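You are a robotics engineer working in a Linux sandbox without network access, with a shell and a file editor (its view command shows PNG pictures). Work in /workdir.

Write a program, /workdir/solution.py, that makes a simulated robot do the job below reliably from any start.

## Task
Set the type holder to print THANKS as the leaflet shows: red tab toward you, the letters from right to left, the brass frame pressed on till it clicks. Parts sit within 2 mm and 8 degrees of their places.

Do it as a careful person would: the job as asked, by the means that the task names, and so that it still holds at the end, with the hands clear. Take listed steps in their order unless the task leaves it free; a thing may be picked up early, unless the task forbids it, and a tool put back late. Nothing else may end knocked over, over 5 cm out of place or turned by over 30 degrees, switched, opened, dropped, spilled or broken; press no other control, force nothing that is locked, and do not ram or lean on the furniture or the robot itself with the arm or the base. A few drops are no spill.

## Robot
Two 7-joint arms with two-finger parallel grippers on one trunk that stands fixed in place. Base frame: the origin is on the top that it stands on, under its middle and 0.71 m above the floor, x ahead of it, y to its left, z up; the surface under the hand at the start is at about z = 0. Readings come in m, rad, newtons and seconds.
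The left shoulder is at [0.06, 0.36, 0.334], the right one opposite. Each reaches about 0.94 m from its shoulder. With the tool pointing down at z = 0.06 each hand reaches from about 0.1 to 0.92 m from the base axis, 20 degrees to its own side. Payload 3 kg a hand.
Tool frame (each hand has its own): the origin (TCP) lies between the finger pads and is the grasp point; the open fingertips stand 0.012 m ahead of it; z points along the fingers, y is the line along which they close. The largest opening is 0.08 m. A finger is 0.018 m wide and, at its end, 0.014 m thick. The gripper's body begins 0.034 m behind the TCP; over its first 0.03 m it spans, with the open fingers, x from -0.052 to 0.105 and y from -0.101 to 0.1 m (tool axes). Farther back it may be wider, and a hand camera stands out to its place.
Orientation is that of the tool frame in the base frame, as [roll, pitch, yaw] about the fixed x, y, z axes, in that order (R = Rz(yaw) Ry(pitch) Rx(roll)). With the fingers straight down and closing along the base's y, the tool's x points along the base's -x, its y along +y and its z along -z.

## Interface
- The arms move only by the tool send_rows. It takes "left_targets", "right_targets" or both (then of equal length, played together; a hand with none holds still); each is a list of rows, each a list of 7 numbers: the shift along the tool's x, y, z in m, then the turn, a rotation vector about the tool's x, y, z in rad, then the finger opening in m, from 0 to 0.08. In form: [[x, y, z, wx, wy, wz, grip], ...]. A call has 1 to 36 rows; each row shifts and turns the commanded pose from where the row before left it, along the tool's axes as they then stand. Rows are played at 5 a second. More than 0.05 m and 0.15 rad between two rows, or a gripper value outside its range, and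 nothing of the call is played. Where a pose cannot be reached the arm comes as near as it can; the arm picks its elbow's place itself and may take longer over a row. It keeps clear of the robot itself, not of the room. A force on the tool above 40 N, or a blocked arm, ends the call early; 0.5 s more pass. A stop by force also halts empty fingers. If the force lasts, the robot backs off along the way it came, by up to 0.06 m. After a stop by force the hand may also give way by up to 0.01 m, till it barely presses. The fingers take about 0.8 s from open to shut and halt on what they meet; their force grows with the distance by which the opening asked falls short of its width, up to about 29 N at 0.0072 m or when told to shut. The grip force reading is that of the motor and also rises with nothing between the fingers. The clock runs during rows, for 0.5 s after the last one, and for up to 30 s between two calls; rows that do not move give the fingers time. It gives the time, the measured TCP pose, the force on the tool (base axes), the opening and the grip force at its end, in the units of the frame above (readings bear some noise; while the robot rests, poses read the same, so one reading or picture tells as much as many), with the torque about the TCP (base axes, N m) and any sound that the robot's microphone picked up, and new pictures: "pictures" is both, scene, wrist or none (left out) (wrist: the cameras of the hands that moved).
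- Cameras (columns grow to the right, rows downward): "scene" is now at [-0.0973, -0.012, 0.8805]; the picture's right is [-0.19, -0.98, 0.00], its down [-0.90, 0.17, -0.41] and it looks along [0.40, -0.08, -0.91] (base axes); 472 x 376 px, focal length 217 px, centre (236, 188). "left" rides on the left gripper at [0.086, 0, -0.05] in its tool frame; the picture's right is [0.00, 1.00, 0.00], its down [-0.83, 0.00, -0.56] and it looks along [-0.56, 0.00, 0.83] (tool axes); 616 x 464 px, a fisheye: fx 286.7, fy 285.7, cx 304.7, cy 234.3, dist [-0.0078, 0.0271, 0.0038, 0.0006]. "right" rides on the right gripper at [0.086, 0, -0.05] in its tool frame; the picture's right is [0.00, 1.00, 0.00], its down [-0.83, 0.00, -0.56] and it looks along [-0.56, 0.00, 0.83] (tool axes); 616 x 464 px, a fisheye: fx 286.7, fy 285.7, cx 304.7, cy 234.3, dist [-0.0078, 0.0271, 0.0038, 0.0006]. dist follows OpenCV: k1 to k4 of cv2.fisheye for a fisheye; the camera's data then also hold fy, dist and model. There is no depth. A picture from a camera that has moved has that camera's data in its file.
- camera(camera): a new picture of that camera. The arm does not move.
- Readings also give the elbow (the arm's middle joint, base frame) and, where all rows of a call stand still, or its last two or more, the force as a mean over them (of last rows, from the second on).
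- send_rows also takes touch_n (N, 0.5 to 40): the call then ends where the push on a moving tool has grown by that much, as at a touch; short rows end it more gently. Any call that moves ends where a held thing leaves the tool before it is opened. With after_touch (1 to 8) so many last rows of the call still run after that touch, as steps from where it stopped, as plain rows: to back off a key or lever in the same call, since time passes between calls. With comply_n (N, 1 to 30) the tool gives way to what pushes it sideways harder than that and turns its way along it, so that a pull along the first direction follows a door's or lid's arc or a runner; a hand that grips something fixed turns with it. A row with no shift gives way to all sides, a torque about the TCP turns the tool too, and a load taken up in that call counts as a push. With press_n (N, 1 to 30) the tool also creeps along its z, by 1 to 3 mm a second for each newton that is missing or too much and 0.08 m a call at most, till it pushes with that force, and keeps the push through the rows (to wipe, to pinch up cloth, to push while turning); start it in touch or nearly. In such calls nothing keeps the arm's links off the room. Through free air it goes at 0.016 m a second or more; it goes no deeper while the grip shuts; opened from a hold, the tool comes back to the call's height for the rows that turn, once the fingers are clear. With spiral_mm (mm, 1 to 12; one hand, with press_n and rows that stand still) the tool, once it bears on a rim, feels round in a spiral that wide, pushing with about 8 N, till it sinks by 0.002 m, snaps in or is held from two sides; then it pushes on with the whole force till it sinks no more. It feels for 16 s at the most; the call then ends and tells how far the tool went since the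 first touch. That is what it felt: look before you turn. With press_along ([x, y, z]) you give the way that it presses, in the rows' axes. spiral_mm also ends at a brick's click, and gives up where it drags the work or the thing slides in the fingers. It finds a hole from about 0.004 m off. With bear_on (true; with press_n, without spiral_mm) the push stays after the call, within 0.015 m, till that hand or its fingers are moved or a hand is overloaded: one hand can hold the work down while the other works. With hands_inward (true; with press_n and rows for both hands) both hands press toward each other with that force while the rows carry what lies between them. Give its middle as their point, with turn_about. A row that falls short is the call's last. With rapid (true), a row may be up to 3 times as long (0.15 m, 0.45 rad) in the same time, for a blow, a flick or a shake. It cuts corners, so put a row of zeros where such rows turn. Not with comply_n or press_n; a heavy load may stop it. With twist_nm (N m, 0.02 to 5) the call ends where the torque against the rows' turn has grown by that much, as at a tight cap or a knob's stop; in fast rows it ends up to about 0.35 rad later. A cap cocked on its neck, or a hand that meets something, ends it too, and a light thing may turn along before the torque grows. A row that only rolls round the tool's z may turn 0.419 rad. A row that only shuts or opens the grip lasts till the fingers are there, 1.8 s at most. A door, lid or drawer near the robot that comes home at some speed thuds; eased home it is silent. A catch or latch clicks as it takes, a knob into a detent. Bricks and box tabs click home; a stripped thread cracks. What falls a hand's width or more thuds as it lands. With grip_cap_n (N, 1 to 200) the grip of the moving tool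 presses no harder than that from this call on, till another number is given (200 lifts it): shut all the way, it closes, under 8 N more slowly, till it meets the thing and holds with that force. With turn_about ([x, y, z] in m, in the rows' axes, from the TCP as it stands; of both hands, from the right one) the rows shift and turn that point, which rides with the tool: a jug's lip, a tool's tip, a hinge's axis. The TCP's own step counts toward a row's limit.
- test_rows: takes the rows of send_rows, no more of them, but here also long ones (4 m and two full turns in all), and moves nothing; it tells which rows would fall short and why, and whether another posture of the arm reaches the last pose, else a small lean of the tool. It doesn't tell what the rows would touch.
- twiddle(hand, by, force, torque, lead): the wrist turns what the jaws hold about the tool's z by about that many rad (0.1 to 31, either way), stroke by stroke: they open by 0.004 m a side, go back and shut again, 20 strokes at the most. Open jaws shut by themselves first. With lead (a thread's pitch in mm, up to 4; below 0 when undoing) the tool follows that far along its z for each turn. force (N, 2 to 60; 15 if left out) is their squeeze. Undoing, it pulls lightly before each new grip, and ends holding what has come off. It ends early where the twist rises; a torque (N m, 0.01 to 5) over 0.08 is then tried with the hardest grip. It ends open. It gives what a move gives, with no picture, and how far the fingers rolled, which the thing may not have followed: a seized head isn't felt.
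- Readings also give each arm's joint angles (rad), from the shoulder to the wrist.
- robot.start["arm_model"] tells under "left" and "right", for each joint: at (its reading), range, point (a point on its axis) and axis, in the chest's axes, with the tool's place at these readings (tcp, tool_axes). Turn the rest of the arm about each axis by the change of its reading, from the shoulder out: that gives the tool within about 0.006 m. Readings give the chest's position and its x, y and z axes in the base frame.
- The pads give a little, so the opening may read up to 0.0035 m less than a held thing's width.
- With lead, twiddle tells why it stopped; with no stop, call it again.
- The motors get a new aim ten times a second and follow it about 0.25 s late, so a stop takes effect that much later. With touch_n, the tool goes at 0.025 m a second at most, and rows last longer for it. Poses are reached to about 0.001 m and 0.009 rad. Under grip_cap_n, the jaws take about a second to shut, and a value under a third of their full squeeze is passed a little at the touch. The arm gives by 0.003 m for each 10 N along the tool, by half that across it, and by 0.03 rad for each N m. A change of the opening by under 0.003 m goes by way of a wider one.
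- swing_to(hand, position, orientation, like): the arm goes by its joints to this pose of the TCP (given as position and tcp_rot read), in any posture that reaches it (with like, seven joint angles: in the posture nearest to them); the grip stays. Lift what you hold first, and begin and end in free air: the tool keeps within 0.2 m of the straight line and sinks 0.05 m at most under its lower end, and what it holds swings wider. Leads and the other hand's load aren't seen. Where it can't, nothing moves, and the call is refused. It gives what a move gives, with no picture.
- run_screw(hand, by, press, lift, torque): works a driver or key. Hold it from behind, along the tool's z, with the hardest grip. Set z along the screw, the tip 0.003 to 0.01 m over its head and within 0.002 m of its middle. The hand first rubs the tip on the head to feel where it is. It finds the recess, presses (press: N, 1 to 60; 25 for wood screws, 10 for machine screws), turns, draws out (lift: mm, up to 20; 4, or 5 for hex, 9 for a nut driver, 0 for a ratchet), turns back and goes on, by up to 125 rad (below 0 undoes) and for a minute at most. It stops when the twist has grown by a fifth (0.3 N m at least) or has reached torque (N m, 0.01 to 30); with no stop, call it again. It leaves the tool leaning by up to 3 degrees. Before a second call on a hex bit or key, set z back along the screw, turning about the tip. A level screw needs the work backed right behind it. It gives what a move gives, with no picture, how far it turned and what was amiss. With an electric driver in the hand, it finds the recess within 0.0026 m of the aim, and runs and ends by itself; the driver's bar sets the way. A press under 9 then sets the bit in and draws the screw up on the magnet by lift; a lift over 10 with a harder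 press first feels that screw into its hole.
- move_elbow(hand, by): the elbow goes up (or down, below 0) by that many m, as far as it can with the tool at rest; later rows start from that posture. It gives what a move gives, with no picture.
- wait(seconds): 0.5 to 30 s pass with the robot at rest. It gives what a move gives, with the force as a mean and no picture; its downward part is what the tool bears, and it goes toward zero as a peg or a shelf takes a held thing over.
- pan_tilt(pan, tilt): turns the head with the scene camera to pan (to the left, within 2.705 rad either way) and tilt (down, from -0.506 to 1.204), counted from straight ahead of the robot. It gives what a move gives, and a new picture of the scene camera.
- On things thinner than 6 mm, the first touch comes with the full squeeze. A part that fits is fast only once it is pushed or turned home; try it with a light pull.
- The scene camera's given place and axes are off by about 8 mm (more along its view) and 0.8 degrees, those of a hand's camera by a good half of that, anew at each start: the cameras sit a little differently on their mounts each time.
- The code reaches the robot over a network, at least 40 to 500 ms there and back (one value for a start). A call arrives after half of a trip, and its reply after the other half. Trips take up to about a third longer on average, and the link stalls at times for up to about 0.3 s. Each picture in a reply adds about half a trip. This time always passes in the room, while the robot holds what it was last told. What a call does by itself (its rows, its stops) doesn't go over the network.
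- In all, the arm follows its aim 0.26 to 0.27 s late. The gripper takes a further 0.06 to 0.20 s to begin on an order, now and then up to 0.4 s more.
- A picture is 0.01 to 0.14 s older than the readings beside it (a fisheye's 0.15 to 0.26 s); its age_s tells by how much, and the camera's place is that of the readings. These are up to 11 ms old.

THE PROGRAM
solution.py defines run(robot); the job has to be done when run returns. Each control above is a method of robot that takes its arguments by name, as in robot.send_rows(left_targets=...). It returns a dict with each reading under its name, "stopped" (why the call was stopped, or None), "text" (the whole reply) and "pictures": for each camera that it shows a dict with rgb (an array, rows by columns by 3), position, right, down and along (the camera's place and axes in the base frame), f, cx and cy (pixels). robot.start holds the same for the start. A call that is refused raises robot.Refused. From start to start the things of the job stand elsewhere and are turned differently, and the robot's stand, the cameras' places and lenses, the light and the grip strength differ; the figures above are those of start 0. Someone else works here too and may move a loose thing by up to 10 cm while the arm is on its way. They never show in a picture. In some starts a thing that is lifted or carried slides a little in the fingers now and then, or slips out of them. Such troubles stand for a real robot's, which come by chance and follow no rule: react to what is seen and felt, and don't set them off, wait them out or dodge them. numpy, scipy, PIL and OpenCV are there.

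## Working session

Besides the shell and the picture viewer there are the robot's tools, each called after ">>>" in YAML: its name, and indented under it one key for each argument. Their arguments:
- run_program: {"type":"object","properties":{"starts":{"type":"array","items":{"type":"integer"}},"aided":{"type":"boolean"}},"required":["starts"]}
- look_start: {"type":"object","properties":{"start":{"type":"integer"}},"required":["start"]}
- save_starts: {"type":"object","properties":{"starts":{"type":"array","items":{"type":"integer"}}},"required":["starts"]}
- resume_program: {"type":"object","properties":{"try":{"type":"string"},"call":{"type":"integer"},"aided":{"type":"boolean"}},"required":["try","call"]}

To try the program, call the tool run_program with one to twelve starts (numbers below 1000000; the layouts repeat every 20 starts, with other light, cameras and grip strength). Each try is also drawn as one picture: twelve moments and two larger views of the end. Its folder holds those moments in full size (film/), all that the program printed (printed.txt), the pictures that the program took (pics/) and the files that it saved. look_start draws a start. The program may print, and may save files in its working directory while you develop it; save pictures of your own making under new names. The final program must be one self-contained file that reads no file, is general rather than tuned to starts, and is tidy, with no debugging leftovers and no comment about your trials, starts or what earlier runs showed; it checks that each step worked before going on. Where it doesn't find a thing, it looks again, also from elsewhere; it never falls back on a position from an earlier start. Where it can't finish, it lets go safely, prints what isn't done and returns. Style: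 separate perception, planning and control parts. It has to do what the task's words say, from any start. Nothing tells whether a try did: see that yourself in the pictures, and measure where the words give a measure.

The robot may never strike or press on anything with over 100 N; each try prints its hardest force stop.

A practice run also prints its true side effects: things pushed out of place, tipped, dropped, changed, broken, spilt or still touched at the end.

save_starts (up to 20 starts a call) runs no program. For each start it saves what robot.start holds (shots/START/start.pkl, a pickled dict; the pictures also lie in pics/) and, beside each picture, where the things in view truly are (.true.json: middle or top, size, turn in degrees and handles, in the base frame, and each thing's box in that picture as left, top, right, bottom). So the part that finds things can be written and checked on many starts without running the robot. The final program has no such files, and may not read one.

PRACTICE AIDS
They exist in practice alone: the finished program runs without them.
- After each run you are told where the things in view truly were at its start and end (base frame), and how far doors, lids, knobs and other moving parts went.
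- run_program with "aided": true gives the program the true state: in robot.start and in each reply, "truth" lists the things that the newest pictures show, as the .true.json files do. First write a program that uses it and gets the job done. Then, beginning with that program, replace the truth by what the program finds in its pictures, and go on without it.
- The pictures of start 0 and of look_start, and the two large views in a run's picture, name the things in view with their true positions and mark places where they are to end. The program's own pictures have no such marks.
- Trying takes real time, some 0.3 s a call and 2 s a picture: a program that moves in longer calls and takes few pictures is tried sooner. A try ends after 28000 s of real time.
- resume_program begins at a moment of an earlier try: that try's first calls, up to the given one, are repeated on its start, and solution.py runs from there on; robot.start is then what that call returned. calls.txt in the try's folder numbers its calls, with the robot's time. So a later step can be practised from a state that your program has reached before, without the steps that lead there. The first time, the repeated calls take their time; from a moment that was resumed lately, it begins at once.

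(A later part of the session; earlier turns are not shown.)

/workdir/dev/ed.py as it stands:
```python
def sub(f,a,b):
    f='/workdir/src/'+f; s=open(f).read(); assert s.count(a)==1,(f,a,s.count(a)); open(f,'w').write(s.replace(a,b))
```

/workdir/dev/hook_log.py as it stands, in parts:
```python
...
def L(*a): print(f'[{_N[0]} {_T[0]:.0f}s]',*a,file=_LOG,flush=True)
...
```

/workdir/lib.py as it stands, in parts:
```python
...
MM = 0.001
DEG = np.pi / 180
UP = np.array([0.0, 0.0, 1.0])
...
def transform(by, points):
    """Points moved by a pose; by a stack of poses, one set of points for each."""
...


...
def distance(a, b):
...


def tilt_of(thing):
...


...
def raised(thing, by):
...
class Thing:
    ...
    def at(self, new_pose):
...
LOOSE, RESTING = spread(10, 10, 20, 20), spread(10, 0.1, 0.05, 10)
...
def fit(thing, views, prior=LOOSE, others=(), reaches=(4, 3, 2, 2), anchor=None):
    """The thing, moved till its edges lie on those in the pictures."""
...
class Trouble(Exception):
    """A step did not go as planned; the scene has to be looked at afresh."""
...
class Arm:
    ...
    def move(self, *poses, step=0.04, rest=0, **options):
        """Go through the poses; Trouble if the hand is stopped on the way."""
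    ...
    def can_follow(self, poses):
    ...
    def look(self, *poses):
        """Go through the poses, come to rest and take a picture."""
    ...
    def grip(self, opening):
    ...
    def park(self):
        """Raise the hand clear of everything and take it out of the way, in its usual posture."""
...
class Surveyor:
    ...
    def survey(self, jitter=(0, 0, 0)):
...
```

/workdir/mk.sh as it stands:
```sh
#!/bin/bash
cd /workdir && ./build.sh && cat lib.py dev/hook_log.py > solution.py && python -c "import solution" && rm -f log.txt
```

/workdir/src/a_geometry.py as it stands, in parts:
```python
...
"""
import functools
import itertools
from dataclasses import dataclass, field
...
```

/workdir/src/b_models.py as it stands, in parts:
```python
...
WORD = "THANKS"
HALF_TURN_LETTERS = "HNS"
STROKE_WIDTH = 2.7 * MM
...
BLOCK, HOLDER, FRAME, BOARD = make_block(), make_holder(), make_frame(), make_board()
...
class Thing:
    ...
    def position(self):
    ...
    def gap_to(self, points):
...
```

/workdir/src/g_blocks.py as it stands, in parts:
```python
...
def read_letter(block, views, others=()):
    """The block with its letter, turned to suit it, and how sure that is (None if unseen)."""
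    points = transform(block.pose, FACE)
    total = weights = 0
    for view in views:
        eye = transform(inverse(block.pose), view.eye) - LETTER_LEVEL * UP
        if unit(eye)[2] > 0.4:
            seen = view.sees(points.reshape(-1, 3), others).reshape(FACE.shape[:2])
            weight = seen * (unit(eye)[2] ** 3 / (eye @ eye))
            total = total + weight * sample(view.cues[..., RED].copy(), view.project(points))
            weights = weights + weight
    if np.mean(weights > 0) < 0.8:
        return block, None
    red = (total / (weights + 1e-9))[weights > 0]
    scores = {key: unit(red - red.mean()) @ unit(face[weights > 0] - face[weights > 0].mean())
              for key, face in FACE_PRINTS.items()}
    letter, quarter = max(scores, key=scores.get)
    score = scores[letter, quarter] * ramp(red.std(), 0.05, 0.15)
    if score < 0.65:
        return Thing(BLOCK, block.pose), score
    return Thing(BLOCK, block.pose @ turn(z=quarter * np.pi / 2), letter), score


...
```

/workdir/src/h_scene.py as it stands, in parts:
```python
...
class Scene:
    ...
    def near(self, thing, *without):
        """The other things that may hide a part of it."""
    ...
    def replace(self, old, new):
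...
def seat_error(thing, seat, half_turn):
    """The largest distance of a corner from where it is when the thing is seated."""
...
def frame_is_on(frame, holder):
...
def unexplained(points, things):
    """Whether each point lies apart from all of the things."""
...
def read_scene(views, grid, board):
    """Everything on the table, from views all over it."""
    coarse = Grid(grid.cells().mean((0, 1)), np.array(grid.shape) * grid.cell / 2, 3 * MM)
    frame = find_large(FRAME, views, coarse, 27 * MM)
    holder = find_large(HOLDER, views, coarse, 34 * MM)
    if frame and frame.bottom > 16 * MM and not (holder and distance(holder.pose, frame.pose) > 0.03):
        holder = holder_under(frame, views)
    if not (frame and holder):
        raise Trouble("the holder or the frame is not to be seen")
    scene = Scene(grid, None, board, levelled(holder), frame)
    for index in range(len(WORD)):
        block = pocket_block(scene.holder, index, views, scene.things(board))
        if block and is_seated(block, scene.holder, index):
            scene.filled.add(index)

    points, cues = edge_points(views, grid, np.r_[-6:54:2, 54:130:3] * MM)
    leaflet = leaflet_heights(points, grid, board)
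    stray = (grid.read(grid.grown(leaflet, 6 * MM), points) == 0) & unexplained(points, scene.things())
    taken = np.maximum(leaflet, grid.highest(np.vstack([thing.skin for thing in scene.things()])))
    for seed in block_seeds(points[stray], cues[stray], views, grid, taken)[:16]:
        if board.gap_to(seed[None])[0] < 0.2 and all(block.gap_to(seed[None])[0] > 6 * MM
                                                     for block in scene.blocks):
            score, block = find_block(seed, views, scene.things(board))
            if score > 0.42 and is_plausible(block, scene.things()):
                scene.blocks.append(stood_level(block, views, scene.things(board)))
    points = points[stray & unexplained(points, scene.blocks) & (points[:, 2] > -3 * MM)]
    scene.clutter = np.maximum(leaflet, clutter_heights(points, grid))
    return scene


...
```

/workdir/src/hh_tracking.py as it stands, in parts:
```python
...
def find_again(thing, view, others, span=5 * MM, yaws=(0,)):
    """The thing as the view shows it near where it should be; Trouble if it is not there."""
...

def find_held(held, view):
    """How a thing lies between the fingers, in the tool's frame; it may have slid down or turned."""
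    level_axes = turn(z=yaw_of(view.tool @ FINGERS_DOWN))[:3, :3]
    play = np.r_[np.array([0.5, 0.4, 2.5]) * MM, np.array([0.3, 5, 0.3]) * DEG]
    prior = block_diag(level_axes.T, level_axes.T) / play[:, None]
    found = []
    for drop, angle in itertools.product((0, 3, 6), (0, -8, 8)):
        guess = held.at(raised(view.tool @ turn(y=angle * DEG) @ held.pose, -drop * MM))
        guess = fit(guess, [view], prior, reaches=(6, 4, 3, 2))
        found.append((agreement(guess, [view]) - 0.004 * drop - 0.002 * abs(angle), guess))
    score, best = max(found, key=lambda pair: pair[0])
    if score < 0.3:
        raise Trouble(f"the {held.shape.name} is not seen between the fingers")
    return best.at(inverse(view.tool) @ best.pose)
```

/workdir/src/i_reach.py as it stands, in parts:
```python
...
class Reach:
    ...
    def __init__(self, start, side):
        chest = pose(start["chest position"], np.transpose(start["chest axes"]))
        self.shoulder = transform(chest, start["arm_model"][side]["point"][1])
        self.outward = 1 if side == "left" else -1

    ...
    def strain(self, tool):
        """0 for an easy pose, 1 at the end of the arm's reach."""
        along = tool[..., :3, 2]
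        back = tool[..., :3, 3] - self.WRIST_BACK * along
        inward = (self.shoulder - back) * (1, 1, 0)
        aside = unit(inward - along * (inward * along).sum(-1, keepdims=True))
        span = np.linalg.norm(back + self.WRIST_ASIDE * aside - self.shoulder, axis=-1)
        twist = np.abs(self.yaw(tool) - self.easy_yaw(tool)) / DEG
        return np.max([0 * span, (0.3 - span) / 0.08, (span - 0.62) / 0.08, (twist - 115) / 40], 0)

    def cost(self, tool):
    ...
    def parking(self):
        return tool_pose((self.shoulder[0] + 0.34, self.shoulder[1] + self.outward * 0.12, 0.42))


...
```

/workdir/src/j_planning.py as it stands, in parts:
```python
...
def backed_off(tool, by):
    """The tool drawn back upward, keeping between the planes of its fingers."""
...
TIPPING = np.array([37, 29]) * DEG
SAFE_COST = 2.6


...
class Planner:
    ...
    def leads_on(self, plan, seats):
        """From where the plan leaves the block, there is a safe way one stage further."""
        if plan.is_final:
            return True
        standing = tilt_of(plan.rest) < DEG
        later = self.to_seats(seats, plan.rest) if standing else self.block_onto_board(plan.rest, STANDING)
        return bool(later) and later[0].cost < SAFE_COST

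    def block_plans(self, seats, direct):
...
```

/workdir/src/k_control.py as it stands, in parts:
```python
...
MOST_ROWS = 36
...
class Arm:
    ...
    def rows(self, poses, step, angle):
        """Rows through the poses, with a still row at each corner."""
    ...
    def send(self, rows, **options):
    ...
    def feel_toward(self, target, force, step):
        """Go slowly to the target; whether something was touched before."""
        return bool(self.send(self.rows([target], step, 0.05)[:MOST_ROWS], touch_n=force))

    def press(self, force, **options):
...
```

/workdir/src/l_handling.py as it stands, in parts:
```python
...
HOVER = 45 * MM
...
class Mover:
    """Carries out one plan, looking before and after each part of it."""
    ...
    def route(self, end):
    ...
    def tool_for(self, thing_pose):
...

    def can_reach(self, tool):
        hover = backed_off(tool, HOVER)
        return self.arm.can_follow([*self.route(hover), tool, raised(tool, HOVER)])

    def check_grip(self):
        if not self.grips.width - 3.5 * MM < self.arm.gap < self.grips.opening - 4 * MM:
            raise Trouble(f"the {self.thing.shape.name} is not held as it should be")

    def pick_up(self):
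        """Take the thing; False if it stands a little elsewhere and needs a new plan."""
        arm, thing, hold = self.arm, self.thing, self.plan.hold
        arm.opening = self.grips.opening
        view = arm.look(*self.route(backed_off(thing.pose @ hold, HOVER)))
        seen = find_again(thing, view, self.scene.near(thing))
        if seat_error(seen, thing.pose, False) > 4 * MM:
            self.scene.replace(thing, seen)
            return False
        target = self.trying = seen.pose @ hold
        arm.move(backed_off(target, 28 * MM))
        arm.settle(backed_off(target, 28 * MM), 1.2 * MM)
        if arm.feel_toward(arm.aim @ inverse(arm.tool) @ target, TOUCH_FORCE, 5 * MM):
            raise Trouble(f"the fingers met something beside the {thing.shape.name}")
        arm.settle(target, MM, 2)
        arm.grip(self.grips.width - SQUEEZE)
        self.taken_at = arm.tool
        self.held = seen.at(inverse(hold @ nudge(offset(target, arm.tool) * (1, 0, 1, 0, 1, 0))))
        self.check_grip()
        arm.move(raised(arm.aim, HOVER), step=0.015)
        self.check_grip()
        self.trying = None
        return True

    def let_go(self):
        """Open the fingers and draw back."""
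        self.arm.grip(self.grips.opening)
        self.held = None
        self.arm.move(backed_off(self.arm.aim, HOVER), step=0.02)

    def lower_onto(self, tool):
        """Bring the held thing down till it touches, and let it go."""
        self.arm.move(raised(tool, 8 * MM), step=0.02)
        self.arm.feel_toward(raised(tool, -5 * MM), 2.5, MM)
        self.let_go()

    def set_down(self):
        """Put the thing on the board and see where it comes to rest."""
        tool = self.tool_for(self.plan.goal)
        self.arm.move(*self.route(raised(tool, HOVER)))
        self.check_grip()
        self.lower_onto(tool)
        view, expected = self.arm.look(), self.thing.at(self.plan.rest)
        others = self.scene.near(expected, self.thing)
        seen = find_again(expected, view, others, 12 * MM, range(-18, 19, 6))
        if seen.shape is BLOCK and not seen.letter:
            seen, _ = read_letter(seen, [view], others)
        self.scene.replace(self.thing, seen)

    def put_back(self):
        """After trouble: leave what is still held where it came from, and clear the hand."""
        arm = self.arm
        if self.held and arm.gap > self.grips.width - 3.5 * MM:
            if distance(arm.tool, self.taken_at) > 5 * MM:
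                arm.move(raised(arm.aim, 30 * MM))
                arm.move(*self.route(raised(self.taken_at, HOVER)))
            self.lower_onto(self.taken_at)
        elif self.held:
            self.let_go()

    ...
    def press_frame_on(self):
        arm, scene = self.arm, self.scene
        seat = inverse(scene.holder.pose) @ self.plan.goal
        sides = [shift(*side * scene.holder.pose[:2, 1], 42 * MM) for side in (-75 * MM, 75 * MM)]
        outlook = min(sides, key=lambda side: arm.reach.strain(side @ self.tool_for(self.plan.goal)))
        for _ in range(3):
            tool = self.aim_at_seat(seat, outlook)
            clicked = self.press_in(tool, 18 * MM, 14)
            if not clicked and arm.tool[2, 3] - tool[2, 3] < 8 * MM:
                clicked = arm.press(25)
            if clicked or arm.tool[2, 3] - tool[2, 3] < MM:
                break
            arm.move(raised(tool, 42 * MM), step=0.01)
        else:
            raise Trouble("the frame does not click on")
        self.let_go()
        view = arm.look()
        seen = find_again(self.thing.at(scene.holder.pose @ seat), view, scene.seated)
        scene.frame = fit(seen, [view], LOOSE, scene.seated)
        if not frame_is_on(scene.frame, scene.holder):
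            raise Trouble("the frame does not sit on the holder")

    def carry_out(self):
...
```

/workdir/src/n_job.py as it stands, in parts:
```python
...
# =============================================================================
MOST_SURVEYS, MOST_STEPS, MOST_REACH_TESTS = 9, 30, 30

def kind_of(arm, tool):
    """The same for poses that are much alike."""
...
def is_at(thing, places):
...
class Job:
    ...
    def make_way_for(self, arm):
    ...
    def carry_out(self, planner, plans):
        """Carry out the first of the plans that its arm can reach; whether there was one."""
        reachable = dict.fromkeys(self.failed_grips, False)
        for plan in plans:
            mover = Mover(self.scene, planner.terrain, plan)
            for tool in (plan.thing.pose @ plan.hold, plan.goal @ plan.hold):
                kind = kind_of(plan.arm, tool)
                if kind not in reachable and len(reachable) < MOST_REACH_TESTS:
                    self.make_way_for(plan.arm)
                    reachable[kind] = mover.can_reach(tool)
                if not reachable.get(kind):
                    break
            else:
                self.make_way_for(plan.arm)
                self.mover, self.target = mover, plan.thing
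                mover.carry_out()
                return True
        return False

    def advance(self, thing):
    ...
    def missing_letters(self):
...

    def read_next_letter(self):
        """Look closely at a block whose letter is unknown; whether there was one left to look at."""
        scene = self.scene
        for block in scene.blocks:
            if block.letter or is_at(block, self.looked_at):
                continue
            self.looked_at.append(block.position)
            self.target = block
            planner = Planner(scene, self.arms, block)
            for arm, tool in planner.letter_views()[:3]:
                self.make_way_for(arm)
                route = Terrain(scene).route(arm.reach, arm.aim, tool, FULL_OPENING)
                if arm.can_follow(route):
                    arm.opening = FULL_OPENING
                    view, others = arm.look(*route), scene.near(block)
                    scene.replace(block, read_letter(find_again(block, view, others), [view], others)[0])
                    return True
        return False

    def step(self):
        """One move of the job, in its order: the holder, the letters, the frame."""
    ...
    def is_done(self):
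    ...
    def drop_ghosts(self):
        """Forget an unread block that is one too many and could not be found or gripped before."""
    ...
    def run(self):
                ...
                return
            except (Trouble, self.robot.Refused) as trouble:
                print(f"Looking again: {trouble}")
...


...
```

```bash
cd /workdir && export OMP_NUM_THREADS=1 && python - <<'EOF'
import sys; sys.path[:0]=['dev']
from ed import sub
# letters
sub('g_blocks.py','''    if score < 0.65:
        return Thing(BLOCK, block.pose), score
''','''    # The face of a lying block is often partly covered, which makes one letter look like another.
    if score < (0.65 if tilt_of(block.pose) < 55 * DEG else 0.86):
        return Thing(BLOCK, block.pose), score
''')
sub('hh_tracking.py','''def find_held(''','''def reread(thing, view, others):
    """A block with its letter as a close view shows it, if that leaves no doubt."""
    if thing.shape is not BLOCK:
        return thing
    block, sureness = read_letter(thing, [view], others)
    return block if block.letter and (sureness or 0) > 0.86 else thing


def find_held(''')
sub('l_handling.py','''        """Take the thing; False if it stands a little elsewhere and needs a new plan."""
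        arm, thing, hold = self.arm, self.thing, self.plan.hold
        arm.opening = self.grips.opening
        view = arm.look(*self.route(backed_off(thing.pose @ hold, HOVER)))
        seen = find_again(thing, view, self.scene.near(thing))
        if seat_error(seen, thing.pose, False) > 4 * MM:
            self.scene.replace(thing, seen)
            return False
        target = self.trying = seen.pose @ hold
''','''        """Take the thing; False if a closer look at it calls for a new plan."""
        arm, thing, hold = self.arm, self.thing, self.plan.hold
        arm.opening, self.trying = self.grips.opening, thing.pose @ hold
        view, others = arm.look(*self.route(backed_off(self.trying, HOVER))), self.scene.near(thing)
        self.trying = None
        seen = find_again(thing, view, others)
        read = reread(seen, view, others)
        if read.letter != thing.letter or seat_error(read, thing.pose, read.letter in HALF_TURN_LETTERS) > 4 * MM:
            self.scene.replace(thing, read)
            return False
        target = self.trying = seen.pose @ hold
''')
sub('b_models.py','HALF_TURN_LETTERS = "HNS"','HALF_TURN_LETTERS = ("H", "N", "S")')
sub('l_handling.py','''        tool = self.tool_for(self.plan.goal)
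        self.arm.move(*self.route(raised(tool, HOVER)))
        self.check_grip()
        self.lower_onto(tool)
''','''        tool = self.tool_for(self.plan.goal)
        self.arm.move(*self.route(raised(tool, HOVER)))
        self.check_grip()
        self.lower_onto(tool)
''')
sub('l_handling.py','''        if seen.shape is BLOCK and not seen.letter:
            seen, _ = read_letter(seen, [view], others)
        self.scene.replace(self.thing, seen)
''','''        self.scene.replace(self.thing, reread(seen, view, others))
''')
sub('l_handling.py','''        self.check_grip()
        self.trying = None
        return True
''','''        self.check_grip()
        self.trying = self.plan.goal @ hold
        return True
''')
sub('l_handling.py','''        self.arm.grip(self.grips.opening)
        self.held = None
''','''        self.arm.grip(self.grips.opening)
        self.held = self.trying = None
''')
# frame check
sub('l_handling.py','''        scene.frame = fit(seen, [view], LOOSE, scene.seated)
        if not frame_is_on(scene.frame, scene.holder):
''','''        scene.frame = seen if clicked else fit(seen, [view], LOOSE, scene.seated)
        if not frame_is_on(scene.frame, scene.holder):
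''')
# clutter
sub('h_scene.py','''    points = points[stray & unexplained(points, scene.blocks) & (points[:, 2] > -3 * MM)]
''','''    # The like edges of neighbouring pockets match each other and show as points in the air.
    over_holder = holder.gap_to(points * (1, 1, 0) + holder.position[2] * UP) < MM
    points = points[stray & ~over_holder & unexplained(points, scene.blocks) & (points[:, 2] > -3 * MM)]
''')
# planning margins
sub('j_planning.py','SAFE_COST = 2.6\n','SAFE_COST = 2.9\n')
sub('j_planning.py','return bool(later) and later[0].cost < SAFE_COST\n','return bool(later) and later[0].cost < SAFE_COST - 0.3\n')
# reach
sub('i_reach.py','''        self.shoulder = transform(chest, start["arm_model"][side]["point"][1])
''','''        shoulders = {name: transform(chest, start["arm_model"][name]["point"][1]) for name in ("left", "right")}
        self.shoulder = shoulders.pop(side)
        self.other_shoulder, = shoulders.values()
''')
sub('i_reach.py','''        return np.max([0 * span, (0.3 - span) / 0.08, (span - 0.62) / 0.08, (twist - 115) / 40], 0)
''','''        apart = np.linalg.norm((back - self.other_shoulder)[..., :2], axis=-1)
        return np.max([0 * span, (0.3 - span) / 0.08, (span - 0.62) / 0.08, (twist - 115) / 40,
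                       (0.32 - apart) / 0.13], 0)
''')
sub('i_reach.py','self.shoulder[0] + 0.34, self.shoulder[1] + self.outward * 0.12, 0.42','self.shoulder[0] + 0.28, self.shoulder[1] + self.outward * 0.24, 0.42')
EOF
grep -n "trying" src/*.py; grep -n "HALF_TURN" src/*.py
```

```text
src/l_handling.py:15:        self.held = self.taken_at = self.trying = None
src/l_handling.py:34:        arm.opening, self.trying = self.grips.opening, thing.pose @ hold
src/l_handling.py:35:        view, others = arm.look(*self.route(backed_off(self.trying, HOVER))), self.scene.near(thing)
src/l_handling.py:36:        self.trying = None
src/l_handling.py:42:        target = self.trying = seen.pose @ hold
src/l_handling.py:54:        self.trying = self.plan.goal @ hold
src/l_handling.py:60:        self.held = self.trying = None
src/n_job.py:128:        if self.mover and self.mover.trying is not None:
src/n_job.py:129:            self.failed_grips.append(kind_of(self.mover.arm, self.mover.trying))
src/b_models.py:5:HALF_TURN_LETTERS = ("H", "N", "S")
src/h_scene.py:52:            seat_error(block, holder.pose @ pocket(index), block.letter in HALF_TURN_LETTERS) < 2.5 * MM)
src/j_planning.py:198:        letter = thing.letter or HALF_TURN_LETTERS[0]
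src/j_planning.py:199:        seat, half_turn = holder.pose @ pocket(WORD.index(letter)), letter in HALF_TURN_LETTERS
src/l_handling.py:39:        if read.letter != thing.letter or seat_error(read, thing.pose, read.letter in HALF_TURN_LETTERS) > 4 * MM:
```

```bash
cd /workdir && export OMP_NUM_THREADS=1 && python - <<'EOF'
import sys; sys.path[:0]=['dev']
from ed import sub
sub('l_handling.py','''        self.trying = self.plan.goal @ hold
        return True
''','''        self.trying = None
        return True
''')
sub('l_handling.py','''        self.held = self.trying = None
''','''        self.held = None
''')
sub('l_handling.py','''    def can_reach(self, tool):
        hover = backed_off(tool, HOVER)
        return self.arm.can_follow([*self.route(hover), tool, raised(tool, HOVER)])

    def check_grip(self):
        if not self.grips.width - 3.5 * MM < self.arm.gap < self.grips.opening - 4 * MM:
            raise Trouble(f"the {self.thing.shape.name} is not held as it should be")
''','''    def can_reach(self, *tools):
        """Whether the arm can go down to these poses, one after the other."""
        poses = [self.arm.aim]
        for tool in tools:
            poses += self.terrain.route(self.arm.reach, poses[-1], backed_off(tool, HOVER), self.grips.opening)
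            poses += [tool, raised(tool, HOVER)]
        return self.arm.can_follow(poses[1:])

    @property
    def is_holding(self):
        return self.held is not None and self.arm.gap > self.grips.width - 3.5 * MM

    def check_grip(self):
        if not self.is_holding or self.arm.gap > self.grips.opening - 4 * MM:
            raise Trouble(f"the {self.thing.shape.name} is not held as it should be")
''')
sub('l_handling.py','''        if self.held and arm.gap > self.grips.width - 3.5 * MM:
            if distance''','''        if self.is_holding:
            if distance''')
sub('n_job.py','MOST_SURVEYS, MOST_STEPS, MOST_REACH_TESTS = 9, 30, 30','MOST_SURVEYS, MOST_STEPS_PER_PART, MOST_REACH_TESTS = 14, 10, 40')
sub('n_job.py','''        reachable = dict.fromkeys(self.failed_grips, False)
        for plan in plans:
            mover = Mover(self.scene, planner.terrain, plan)
            for tool in (plan.thing.pose @ plan.hold, plan.goal @ plan.hold):
                kind = kind_of(plan.arm, tool)
                if kind not in reachable and len(reachable) < MOST_REACH_TESTS:
                    self.make_way_for(plan.arm)
                    reachable[kind] = mover.can_reach(tool)
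                if not reachable.get(kind):
                    break
            else:
                self.make_way_for(plan.arm)
                self.mover, self.target = mover, plan.thing
                mover.carry_out()
                return True
        return False
''','''        ruled_out = set(self.failed_poses)
        for plan in plans:
            take, leave = plan.thing.pose @ plan.hold, plan.goal @ plan.hold
            if len(ruled_out) > MOST_REACH_TESTS:
                break
            if kind_of(plan.arm, take) in ruled_out or kind_of(plan.arm, leave) in ruled_out:
                continue
            self.make_way_for(plan.arm)
            mover = Mover(self.scene, planner.terrain, plan)
            if mover.can_reach(take, leave):
                self.mover, self.target = mover, plan.thing
                mover.carry_out()
                return True
            ruled_out.add(kind_of(plan.arm, leave if mover.can_reach(take) else take))
        return False
''')
sub('n_job.py','''    def read_next_letter(self):
        """Look closely at a block whose letter is unknown; whether there was one left to look at."""
        scene = self.scene
        for block in scene.blocks:
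            if block.letter or is_at(block, self.looked_at):
                continue
''','''    def read_next_letter(self):
        """Look closely at a block whose letter is unread or seen twice; whether there was one."""
        scene = self.scene
        letters = [block.letter for block in scene.blocks + scene.seated]
        for block in scene.blocks:
            if (block.letter and letters.count(block.letter) == 1) or is_at(block, self.looked_at):
                continue
''')
sub('n_job.py','''        if self.mover and self.mover.trying is not None:
            self.failed_grips.append(kind_of(self.mover.arm, self.mover.trying))

    def work(self, jitter):
        self.scene = self.surveyor.survey(jitter)
        self.drop_ghosts()
        for _ in range(MOST_STEPS):
            if self.is_done():
                return
            self.step()
        raise Trouble("the job is making no headway")

    def clear_hands(self):
        try:
            if self.mover:
                self.mover.put_back()
        except Trouble:
            self.mover.let_go()
        self.mover = None
        for arm in self.arms:
            arm.park()
''','''        mover = self.mover
        if mover and mover.trying is not None:
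            self.failed_poses.append(kind_of(mover.arm, mover.trying))
        elif mover and mover.is_holding:
            self.failed_poses.append(kind_of(mover.arm, mover.plan.goal @ mover.plan.hold))

    def work(self, jitter):
        self.scene = self.surveyor.survey(jitter)
        self.looked_at, steps = [], 0
        self.drop_ghosts()
        while not self.is_done():
            if steps == MOST_STEPS_PER_PART:
                raise Trouble("the job is making no headway")
            missing, steps = self.missing_letters(), steps + 1
            self.step()
            if self.missing_letters() != missing:
                self.failed_poses, steps = [], 0

    def clear_hands(self):
        """Put back what is held, or at least let it go, and park both hands."""
        mover, self.mover = self.mover, None
        actions = [mover.put_back, mover.let_go] if mover else []
        for action in actions:
            with contextlib.suppress(Trouble, self.robot.Refused):
                if mover.held:
                    action()
        for arm in self.arms:
            with contextlib.suppress(self.robot.Refused):
                arm.park()
''')
sub('a_geometry.py','import functools\n','import contextlib\nimport functools\n')
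EOF
sed -i 's/failed_grips/failed_poses/g' src/n_job.py; sed -n '/def put_back/,/def aim_at_seat/p' src/l_handling.py
```

```text
    def put_back(self):
        """After trouble: leave what is still held where it came from, and clear the hand."""
        arm = self.arm
        if self.is_holding:
            if distance(arm.tool, self.taken_at) > 5 * MM:
                arm.move(raised(arm.aim, 30 * MM))
                arm.move(*self.route(raised(self.taken_at, HOVER)))
            self.lower_onto(self.taken_at)
        elif self.held:
            self.let_go()

    def aim_at_seat(self, seat, outlook):
```

```bash
cd /workdir && export OMP_NUM_THREADS=1 && python - <<'EOF'
import sys; sys.path[:0]=['dev']
from ed import sub
sub('l_handling.py','''        """After trouble: leave what is still held where it came from, and clear the hand."""
        arm = self.arm
        if self.is_holding:
            if distance(arm.tool, self.taken_at) > 5 * MM:
                arm.move(raised(arm.aim, 30 * MM))
                arm.move(*self.route(raised(self.taken_at, HOVER)))
            self.lower_onto(self.taken_at)
        elif self.held:
            self.let_go()
''','''        """After trouble: leave what is still held where it came from, else below the hand."""
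        arm = self.arm
        if self.is_holding and distance(arm.tool, self.taken_at) > 5 * MM:
            with contextlib.suppress(Trouble):
                arm.move(raised(arm.aim, 30 * MM))
                arm.move(*self.route(raised(self.taken_at, HOVER)))
                arm.move(raised(self.taken_at, 8 * MM), step=0.02)
        if self.is_holding:
            arm.feel_toward(raised(arm.aim, self.taken_at[2, 3] - arm.aim[2, 3] - 15 * MM), 2.5, MM)
        if self.held:
            self.let_go()
''')
sub('l_handling.py','''    def lower_onto(self, tool):
        """Bring the held thing down till it touches, and let it go."""
        self.arm.move(raised(tool, 8 * MM), step=0.02)
        self.arm.feel_toward(raised(tool, -5 * MM), 2.5, MM)
        self.let_go()

''','')
sub('l_handling.py','''        self.check_grip()
        self.lower_onto(tool)
''','''        self.check_grip()
        self.arm.move(raised(tool, 8 * MM), step=0.02)
        self.arm.feel_toward(raised(tool, -5 * MM), 2.5, MM)
        self.let_go()
''')
sub('k_control.py','''        return bool(self.send(self.rows([target], step, 0.05)[:MOST_ROWS], touch_n=force))
''','''        step = max(step, distance(self.aim, target) / (MOST_ROWS - 1))
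        return bool(self.send(self.rows([target], step, 0.05), touch_n=force))
''')
sub('n_job.py','''        """Put back what is held, or at least let it go, and park both hands."""
        mover, self.mover = self.mover, None
        actions = [mover.put_back, mover.let_go] if mover else []
        for action in actions:
            with contextlib.suppress(Trouble, self.robot.Refused):
                if mover.held:
                    action()
        for arm in self.arms:
            with contextlib.suppress(self.robot.Refused):
                arm.park()
''','''        """Put back what is held and park both hands, as far as that can be done."""
        actions = ([self.mover.put_back] if self.mover else []) + [arm.park for arm in self.arms]
        self.mover = self.target = None
        for action in actions:
            with contextlib.suppress(Trouble, self.robot.Refused):
                action()
''')
sub('n_job.py','''                    view, others = arm.look(*route), scene.near(block)
                    scene.replace(block, read_letter(find_again(block, view, others), [view], others)[0])
                    return True
''','''                    view, others = arm.look(*route), scene.near(block)
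                    with contextlib.suppress(Trouble):
                        scene.replace(block, reread(find_again(block, view, others), view, others))
                    return True
''')
sub('n_job.py','''            self.looked_at.append(block.position)
            self.target = block
''','''            self.looked_at.append(block.position)
''')
sub('n_job.py','except (Trouble, self.robot.Refused) as trouble:','except (Trouble, self.robot.Refused, ValueError) as trouble:')
EOF
cat >> dev/hook_log.py <<'EOF'
_lt=Job.learn_from_trouble
def _learn(s):
    import sys,traceback
    if not isinstance(sys.exc_info()[1],Trouble): L('TROUBLE EXC',traceback.format_exc())
    _lt(s)
Job.learn_from_trouble=_learn
_rr=reread
def reread(t,v,o):
    r=_rr(t,v,o)
    if r.letter!=t.letter: L('  READ',t.letter,'->',r.letter)
    return r
EOF
./mk.sh; sed -n 1,75p src/n_job.py
```

```text
# =============================================================================
# The job: step by step
# =============================================================================
MOST_SURVEYS, MOST_STEPS_PER_PART, MOST_REACH_TESTS = 14, 10, 40


def kind_of(arm, tool):
    """The same for poses that are much alike."""
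    return arm.side, *np.round(np.r_[3 * tool[:3, :2].ravel(), tool[:3, 3] / 0.05])


def is_at(thing, places):
    return any(np.linalg.norm(thing.position - place) < 6 * MM for place in places)


class Job:
    def __init__(self, robot):
        self.robot = robot
        self.arms = [Arm(robot, side) for side in ("right", "left")]
        self.surveyor = Surveyor(self.arms)
        self.scene = self.mover = self.target = None
        self.looked_at, self.troubled_at, self.failed_poses = [], [], []

    def make_way_for(self, arm):
        for other in self.arms:
            if other is not arm:
                other.park()

    def carry_out(self, planner, plans):
        """Carry out the first of the plans that its arm can reach; whether there was one."""
        ruled_out = set(self.failed_poses)
        for plan in plans:
            take, leave = plan.thing.pose @ plan.hold, plan.goal @ plan.hold
            if len(ruled_out) > MOST_REACH_TESTS:
                break
            if kind_of(plan.arm, take) in ruled_out or kind_of(plan.arm, leave) in ruled_out:
                continue
            self.make_way_for(plan.arm)
            mover = Mover(self.scene, planner.terrain, plan)
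            if mover.can_reach(take, leave):
                self.mover, self.target = mover, plan.thing
                mover.carry_out()
                return True
            ruled_out.add(kind_of(plan.arm, leave if mover.can_reach(take) else take))
        return False

    def advance(self, thing):
        """Take the thing one stage nearer to its place; whether a way was found."""
        planner = Planner(self.scene, self.arms, thing)
        if thing.shape is HOLDER:
            return self.carry_out(planner, planner.shift_plans())
        seats = seats_for(self.scene.holder, thing)
        if thing.shape is FRAME:
            return self.carry_out(planner, planner.to_seats(seats))
        return self.carry_out(planner, planner.block_plans(seats, direct=bool(thing.letter)))

    def clear_around(self, things):
        """Set aside the nearest part of the stamp that lies close to one of the things."""
        scene = self.scene
        gaps = {other: min(other.gap_to(thing.skin[::20]).min() for thing in things)
                for other in (*self.word_blocks(), scene.frame) if other not in things}
        for other in sorted((other for other in gaps if gaps[other] < 0.05), key=gaps.get):
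            planner = Planner(scene, self.arms, other)
            plans = (planner.shift_plans(0.05) if other.shape is FRAME
                     else planner.block_plans(seats_for(scene.holder, other), direct=False))
            if self.carry_out(planner, plans):
                return True
        return False

    def missing_letters(self):
        return [letter for index, letter in enumerate(WORD) if index not in self.scene.filled]

    def word_blocks(self):
        """The loose blocks that are needed or, being unread, may be."""
        return [block for block in self.scene.blocks if block.letter in (None, *self.missing_letters())]
```

>>> run_program:
  starts: [1,5,17,9,13,2]
  aided: true

```text
start 1: the program ran to its end; ended at 788 s after 420 calls; force stops 0; side effects: none; picture: runs/018_start1/film.png
truly, at the start (base frame, m): type holder middle [0.234, -0.063, 0.023], turned -93.0 degrees; letter t block middle [0.299, 0.109, 0.012], turned -175.0 degrees; letter h block middle [0.457, 0.058, 0.014], turned 175.0 degrees; letter a block middle [0.459, -0.175, 0.014], turned 29.0 degrees; letter n block middle [0.461, 0.097, 0.01], turned 74.0 degrees; letter k block middle [0.186, 0.098, 0.012], turned -160.0 degrees; letter s block middle [0.319, -0.004, 0.026], turned -91.0 degrees; brass frame middle [0.162, -0.06, 0.02], turned -93.0 degrees; flask lid middle [0.717, -0.188, 0.147], turned -90.0 degrees; vacuum flask middle [0.717, -0.188, 0.073], turned -90.0 degrees; stamp leaflet middle [0.618, 0.13, 0.133], turned -97.0 degrees; remote control middle [0.679, -0.242, 0.007], turned -99.0 degrees; frosted glass bowl middle [0.693, -0.37, 0.021], turned -90.0 degrees; phone stand middle [0.402, -0.273, 0.037],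 turned -114.0 degrees; long grey twin marker cap middle [0.313, 0.277, 0.012], turned -88.0 degrees; olive gel pen cap middle [0.397, 0.094, 0.004], turned -99.0 degrees
truly, at the end (base frame, m): type holder middle [0.232, -0.06, 0.023], turned -93.0 degrees; letter t block middle [0.234, -0.118, 0.036], turned -93.0 degrees; letter h block middle [0.236, -0.095, 0.036], turned 87.0 degrees; letter a block middle [0.237, -0.072, 0.036], turned -93.0 degrees; letter n block middle [0.238, -0.048, 0.036], turned 87.0 degrees; letter k block middle [0.239, -0.025, 0.036], turned -93.0 degrees; letter s block middle [0.241, -0.001, 0.036], turned -93.0 degrees; brass frame middle [0.237, -0.06, 0.03], turned -93.0 degrees; pen holder middle [0.427, 0.526, 0.051], turned -83.0 degrees; wooden pen tray middle [0.235, -0.6, 0.012], turned 0.0 degrees; grey rollerball pen middle [0.284, 0.515, 0.005], turned -92.0 degrees; aqua click pen middle [0.35, 0.456, 0.005], turned -104.0 degrees; wiping cloth middle [0.475, -0.62, 0.001], its own corners [[0.376, -0.512, 0.001], [0.365, -0.705, 0.003], [0.561, -0.719, 0.004], [0.573, -0.525, 0.003]], 100% lying open; thick black marker middle [0.282, 0.453, 0.008], turned -97.0 degrees; black brush pen middle [0.323, 0.434, 0.005], turned -98.0 degrees
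truly, parts that move: pen button slides from 0 (shut) to 5 (open) mm: -0 at the start, -0 to -0 on the way, -0 at the end
Looking again: the block is not where it was
Looking again: the N does not sit in its pocket
Looking again: there is no way to take the block
Done: the holder is set for THANKS and the frame is on.

start 5: the program ran to its end; ended at 1085 s after 471 calls; force stops 0; side effects: none; picture: runs/018_start5/film.png
truly, at the start (base frame, m): type holder middle [0.306, 0.18, 0.023], turned -97.0 degrees; letter t block middle [0.287, 0.048, 0.026], turned -34.0 degrees; letter h block middle [0.426, -0.014, 0.026], turned -61.0 degrees; letter a block middle [0.505, 0.019, 0.01], turned 89.0 degrees; letter n block middle [0.501, 0.145, 0.014], turned 64.0 degrees; letter k block middle [0.515, -0.028, 0.012], turned -106.0 degrees; letter s block middle [0.398, 0.264, 0.014], turned 14.0 degrees; brass frame middle [0.223, 0.11, 0.02], turned -90.0 degrees; flask lid middle [0.767, -0.038, 0.147], turned -90.0 degrees; long grey twin marker cap middle [0.363, 0.427, 0.012], turned -88.0 degrees; sketching pencil guard middle [0.373, 0.409, 0.004], turned -90.0 degrees; charcoal pencil guard middle [0.369, 0.443, 0.004], turned -88.0 degrees; long red twin marker cap middle [0.362, 0.434, 0.005], turned -88.0 degrees; blue gel pen cap middle [0.35, 0.416, 0.009], turned -89.0 degrees; long fine liner cap middle [0.361, 0.401, 0.005], turned -90.0 degrees; long black twin marker cap middle [0.362, 0.381, 0.004], turned -90.0 degrees
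truly, at the end (base frame, m): type holder middle [0.305, 0.162, 0.023], turned -90.0 degrees; letter t block middle [0.31, 0.104, 0.036], turned -90.0 degrees; letter h block middle [0.31, 0.128, 0.036], turned -90.0 degrees; letter a block middle [0.31, 0.15, 0.036], turned -90.0 degrees; letter n block middle [0.31, 0.174, 0.036], turned -90.0 degrees; letter k block middle [0.31, 0.198, 0.036], turned -90.0 degrees; letter s block middle [0.31, 0.221, 0.036], turned 90.0 degrees; brass frame middle [0.31, 0.162, 0.03], turned -90.0 degrees; pen holder middle [0.477, 0.676, 0.051], turned -83.0 degrees; thick black marker middle [0.332, 0.603, 0.008], turned -97.0 degrees; long double marker cap middle [0.302, 0.583, 0.006], turned 81.0 degrees; black double marker middle [0.367, 0.572, 0.005], turned -99.0 degrees; black brush pen middle [0.373, 0.584, 0.005], turned -98.0 degrees; peach gel pen middle [0.346, 0.565, 0.005], turned -99.0 degrees; grey twin-tip pen middle [0.337, 0.556, 0.004], turned -100.0 degrees; aqua click pen middle [0.4, 0.606, 0.005], turned -104.0 degrees
truly, parts that move: pen button slides from 0 (shut) to 5 (open) mm: -0 at the start, -0 to -0 on the way, -0 at the end
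Looking again: the right hand did not get there (out of reach)
Looking again: the right hand did not get there (out of reach)
Looking again: the frame is not held as it should be
Done: the holder is set for THANKS and the frame is on.

start 17: the program ran to its end; ended at 527 s after 324 calls; force stops 0; side effects: none; picture: runs/018_start17/film.png
truly, at the start (base frame, m): type holder middle [0.245, 0.06, 0.023], turned -90.0 degrees; letter t block middle [0.344, 0.26, 0.01], turned 60.0 degrees; letter h block middle [0.306, -0.009, 0.026], turned 168.0 degrees; letter a block middle [0.319, -0.057, 0.026], turned -19.0 degrees; letter n block middle [0.257, -0.069, 0.026], turned 42.0 degrees; letter k block middle [0.455, 0.127, 0.014], turned -70.0 degrees; letter s block middle [0.407, -0.093, 0.014], turned 108.0 degrees; brass frame middle [0.158, 0.137, 0.017], turned -95.0 degrees; stamp leaflet middle [0.59, 0.202, 0.133], turned -90.0 degrees; phone stand middle [0.402, -0.173, 0.037], turned -114.0 degrees; olive gel pen cap middle [0.4, 0.214, 0.004], turned 81.0 degrees; frosted glass bowl middle [0.693, -0.27, 0.021], turned -90.0 degrees; flask lid middle [0.717, -0.088, 0.147], turned -90.0 degrees; wiping cloth middle [0.475, -0.52, 0.001], its own corners [[0.376, -0.412, 0.001], [0.365, -0.605, 0.003], [0.561, -0.619, 0.004], [0.573, -0.425, 0.003]], 100% lying open; remote control middle [0.679, -0.142, 0.007], turned -99.0 degrees; letter l block middle [0.393, 0.03, 0.026], turned -90.0 degrees
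truly, at the end (base frame, m): type holder middle [0.245, 0.061, 0.023], turned -90.0 degrees; letter t block middle [0.249, 0.002, 0.036], turned -91.0 degrees; letter h block middle [0.25, 0.026, 0.036], turned 89.0 degrees; letter a block middle [0.25, 0.049, 0.036], turned -90.0 degrees; letter n block middle [0.25, 0.072, 0.036], turned 90.0 degrees; letter k block middle [0.25, 0.096, 0.036], turned -91.0 degrees; letter s block middle [0.25, 0.119, 0.036], turned 90.0 degrees; brass frame middle [0.25, 0.061, 0.03], turned -91.0 degrees; pen holder middle [0.427, 0.626, 0.051], turned -83.0 degrees; aqua click pen middle [0.35, 0.556, 0.005], turned -104.0 degrees; grey rollerball pen middle [0.284, 0.615, 0.005], turned -92.0 degrees; thick black marker middle [0.282, 0.553, 0.008], turned -97.0 degrees; black brush pen middle [0.323, 0.534, 0.005], turned -98.0 degrees; black double marker middle [0.317, 0.522, 0.005], turned -99.0 degrees; peach gel pen middle [0.296, 0.515, 0.005], turned -99.0 degrees; grey twin-tip pen middle [0.287, 0.506, 0.004], turned -100.0 degrees
truly, parts that move: pen button slides from 0 (shut) to 5 (open) mm: -0 at the start, -0 to -0 on the way, -0 at the end
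Looking again: the block is not held as it should be
Done: the holder is set for THANKS and the frame is on.

start 9: the program ran to its end; ended at 497 s after 255 calls; force stops 0; side effects: none; picture: runs/018_start9/film.png
truly, at the start (base frame, m): type holder middle [0.307, -0.003, 0.023], turned -87.0 degrees; letter t block middle [0.503, 0.035, 0.014], turned -178.0 degrees; letter h block middle [0.325, -0.123, 0.026], turned 146.0 degrees; letter a block middle [0.296, 0.161, 0.012], turned -15.0 degrees; letter n block middle [0.474, 0.109, 0.026], turned -96.0 degrees; letter k block middle [0.395, 0.178, 0.016], turned 126.0 degrees; letter s block middle [0.431, -0.081, 0.026], turned 67.0 degrees; brass frame middle [0.22, 0.092, 0.02], turned 99.0 degrees; stamp leaflet middle [0.653, 0.221, 0.133], turned -96.0 degrees; olive gel pen cap middle [0.45, 0.164, 0.004], turned 81.0 degrees; phone stand middle [0.452, -0.223, 0.037], turned -114.0 degrees; plain twin-tip pen cap middle [0.372, 0.262, 0.004], turned -142.0 degrees; sketching pencil guard middle [0.373, 0.309, 0.004], turned -90.0 degrees; long grey twin marker cap middle [0.363, 0.327, 0.012], turned -88.0 degrees; long black twin marker cap middle [0.362, 0.281, 0.004], turned -90.0 degrees; long fine liner cap middle [0.361, 0.3, 0.005], turned -90.0 degrees
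truly, at the end (base frame, m): type holder middle [0.305, -0.001, 0.023], turned -86.0 degrees; letter t block middle [0.314, -0.059, 0.036], turned -86.0 degrees; letter h block middle [0.312, -0.035, 0.036], turned 95.0 degrees; letter a block middle [0.31, -0.012, 0.036], turned -85.0 degrees; letter n block middle [0.309, 0.011, 0.036], turned 94.0 degrees; letter k block middle [0.307, 0.035, 0.036], turned -86.0 degrees; letter s block middle [0.306, 0.058, 0.036], turned 94.0 degrees; brass frame middle [0.31, -0.001, 0.03], turned 94.0 degrees; pen holder middle [0.477, 0.575, 0.051], turned -84.0 degrees; grey rollerball pen middle [0.334, 0.565, 0.005], turned -92.0 degrees; wooden pen tray middle [0.285, -0.55, 0.012], turned 0.0 degrees; thick black marker middle [0.332, 0.503, 0.008], turned -97.0 degrees; aqua click pen middle [0.4, 0.506, 0.005], turned -104.0 degrees; black brush pen middle [0.373, 0.484, 0.005], turned -98.0 degrees; black double marker middle [0.367, 0.472, 0.005], turned -99.0 degrees; peach gel pen middle [0.346, 0.465, 0.005], turned -99.0 degrees
truly, parts that move: right table drawer slides from 0 (shut) to 280 (open) mm: 0 at the start, 0 to 0 on the way, 0 at the end
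Done: the holder is set for THANKS and the frame is on.

start 13: the program ran to its end; ended at 455 s after 265 calls; force stops 0; side effects: none; picture: runs/018_start13/film.png
truly, at the start (base frame, m): type holder middle [0.313, 0.086, 0.023], turned -92.0 degrees; letter t block middle [0.403, 0.155, 0.026], turned -2.0 degrees; letter h block middle [0.395, 0.243, 0.012], turned 14.0 degrees; letter a block middle [0.504, 0.277, 0.014], turned 175.0 degrees; letter n block middle [0.46, 0.295, 0.012], turned 162.0 degrees; letter k block middle [0.513, -0.01, 0.018], turned -119.0 degrees; letter s block middle [0.392, -0.016, 0.026], turned 81.0 degrees; brass frame middle [0.241, 0.088, 0.02], turned -92.0 degrees; flask lid middle [0.767, -0.038, 0.147], turned -90.0 degrees; stamp leaflet middle [0.652, 0.292, 0.133], turned -87.0 degrees; phone stand middle [0.452, -0.123, 0.037], turned -114.0 degrees; long grey twin marker cap middle [0.363, 0.427, 0.012], turned -88.0 degrees; vacuum flask middle [0.767, -0.038, 0.073], turned -90.0 degrees; sketching pencil guard middle [0.373, 0.409, 0.004], turned -90.0 degrees; blue gel pen cap middle [0.35, 0.415, 0.009], turned -89.0 degrees; plain twin-tip pen cap middle [0.372, 0.362, 0.004], turned -142.0 degrees
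truly, at the end (base frame, m): type holder middle [0.313, 0.087, 0.023], turned -92.0 degrees; letter t block middle [0.316, 0.028, 0.036], turned -92.0 degrees; letter h block middle [0.317, 0.051, 0.036], turned 88.0 degrees; letter a block middle [0.317, 0.075, 0.036], turned -92.0 degrees; letter n block middle [0.318, 0.099, 0.036], turned -92.0 degrees; letter k block middle [0.319, 0.122, 0.036], turned -92.0 degrees; letter s block middle [0.32, 0.146, 0.036], turned 88.0 degrees; brass frame middle [0.318, 0.087, 0.03], turned -92.0 degrees; pen holder middle [0.477, 0.675, 0.051], turned -84.0 degrees; thick black marker middle [0.332, 0.603, 0.008], turned -97.0 degrees; black brush pen middle [0.373, 0.584, 0.005], turned -98.0 degrees; peach gel pen middle [0.346, 0.565, 0.005], turned -99.0 degrees; grey twin-tip pen middle [0.337, 0.556, 0.004], turned -100.0 degrees; aqua click pen middle [0.4, 0.606, 0.005], turned -104.0 degrees; black sign pen middle [0.357, 0.539, 0.005], turned -99.0 degrees; grey rollerball pen middle [0.334, 0.665, 0.005], turned -92.0 degrees
truly, parts that move: pen button slides from 0 (shut) to 5 (open) mm: -0 at the start, -0 to -0 on the way, -0 at the end
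Done: the holder is set for THANKS and the frame is on.

start 2: the program ran to its end; ended at 798 s after 354 calls; force stops 0; side effects: none; picture: runs/018_start2/film.png
truly, at the start (base frame, m): type holder middle [0.245, 0.06, 0.023], turned -90.0 degrees; letter t block middle [0.457, -0.094, 0.014], turned 60.0 degrees; letter h block middle [0.474, 0.045, 0.014], turned 102.0 degrees; letter a block middle [0.469, 0.182, 0.014], turned 51.0 degrees; letter n block middle [0.311, -0.1, 0.012], turned -161.0 degrees; letter k block middle [0.216, -0.053, 0.026], turned 97.0 degrees; letter s block middle [0.325, 0.021, 0.026], turned 133.0 degrees; brass frame middle [0.173, 0.06, 0.02], turned -90.0 degrees; flask lid middle [0.717, -0.088, 0.147], turned -90.0 degrees; vacuum flask middle [0.717, -0.088, 0.073], turned -90.0 degrees; stamp leaflet middle [0.624, 0.191, 0.133], turned -94.0 degrees; remote control middle [0.679, -0.142, 0.007], turned -99.0 degrees; frosted glass bowl middle [0.693, -0.27, 0.021], turned -90.0 degrees; olive gel pen cap middle [0.4, 0.214, 0.004], turned 81.0 degrees; frosted gel pen cap middle [0.319, 0.237, 0.004], turned -102.0 degrees; plain twin-tip pen cap middle [0.322, 0.312, 0.004], turned -142.0 degrees
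truly, at the end (base frame, m): type holder middle [0.246, 0.059, 0.023], turned -90.0 degrees; letter t block middle [0.251, 0.001, 0.036], turned -90.0 degrees; letter h block middle [0.251, 0.024, 0.036], turned -91.0 degrees; letter a block middle [0.252, 0.047, 0.036], turned -90.0 degrees; letter n block middle [0.252, 0.071, 0.036], turned 89.0 degrees; letter k block middle [0.252, 0.094, 0.036], turned -90.0 degrees; letter s block middle [0.252, 0.118, 0.036], turned 90.0 degrees; brass frame middle [0.251, 0.059, 0.03], turned -90.0 degrees; pen holder middle [0.427, 0.626, 0.051], turned -83.0 degrees; aqua click pen middle [0.35, 0.556, 0.005], turned -104.0 degrees; grey rollerball pen middle [0.284, 0.615, 0.005], turned -92.0 degrees; thick black marker middle [0.282, 0.553, 0.008], turned -97.0 degrees; black brush pen middle [0.323, 0.534, 0.005], turned -98.0 degrees; olive gel pen middle [0.283, 0.579, 0.004], turned -94.0 degrees; black double marker middle [0.317, 0.522, 0.005], turned -99.0 degrees; peach gel pen middle [0.296, 0.515, 0.005], turned -99.0 degrees
truly, parts that move: pen button slides from 0 (shut) to 5 (open) mm: -0 at the start, -0 to -0 on the way, -0 at the end
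Looking again: the left hand did not get there (out of reach)
Looking again: the right hand did not get there (stopped in row 10 (right hand): the held thing left the tool)
Done: the holder is set for THANKS and the frame is on.
```

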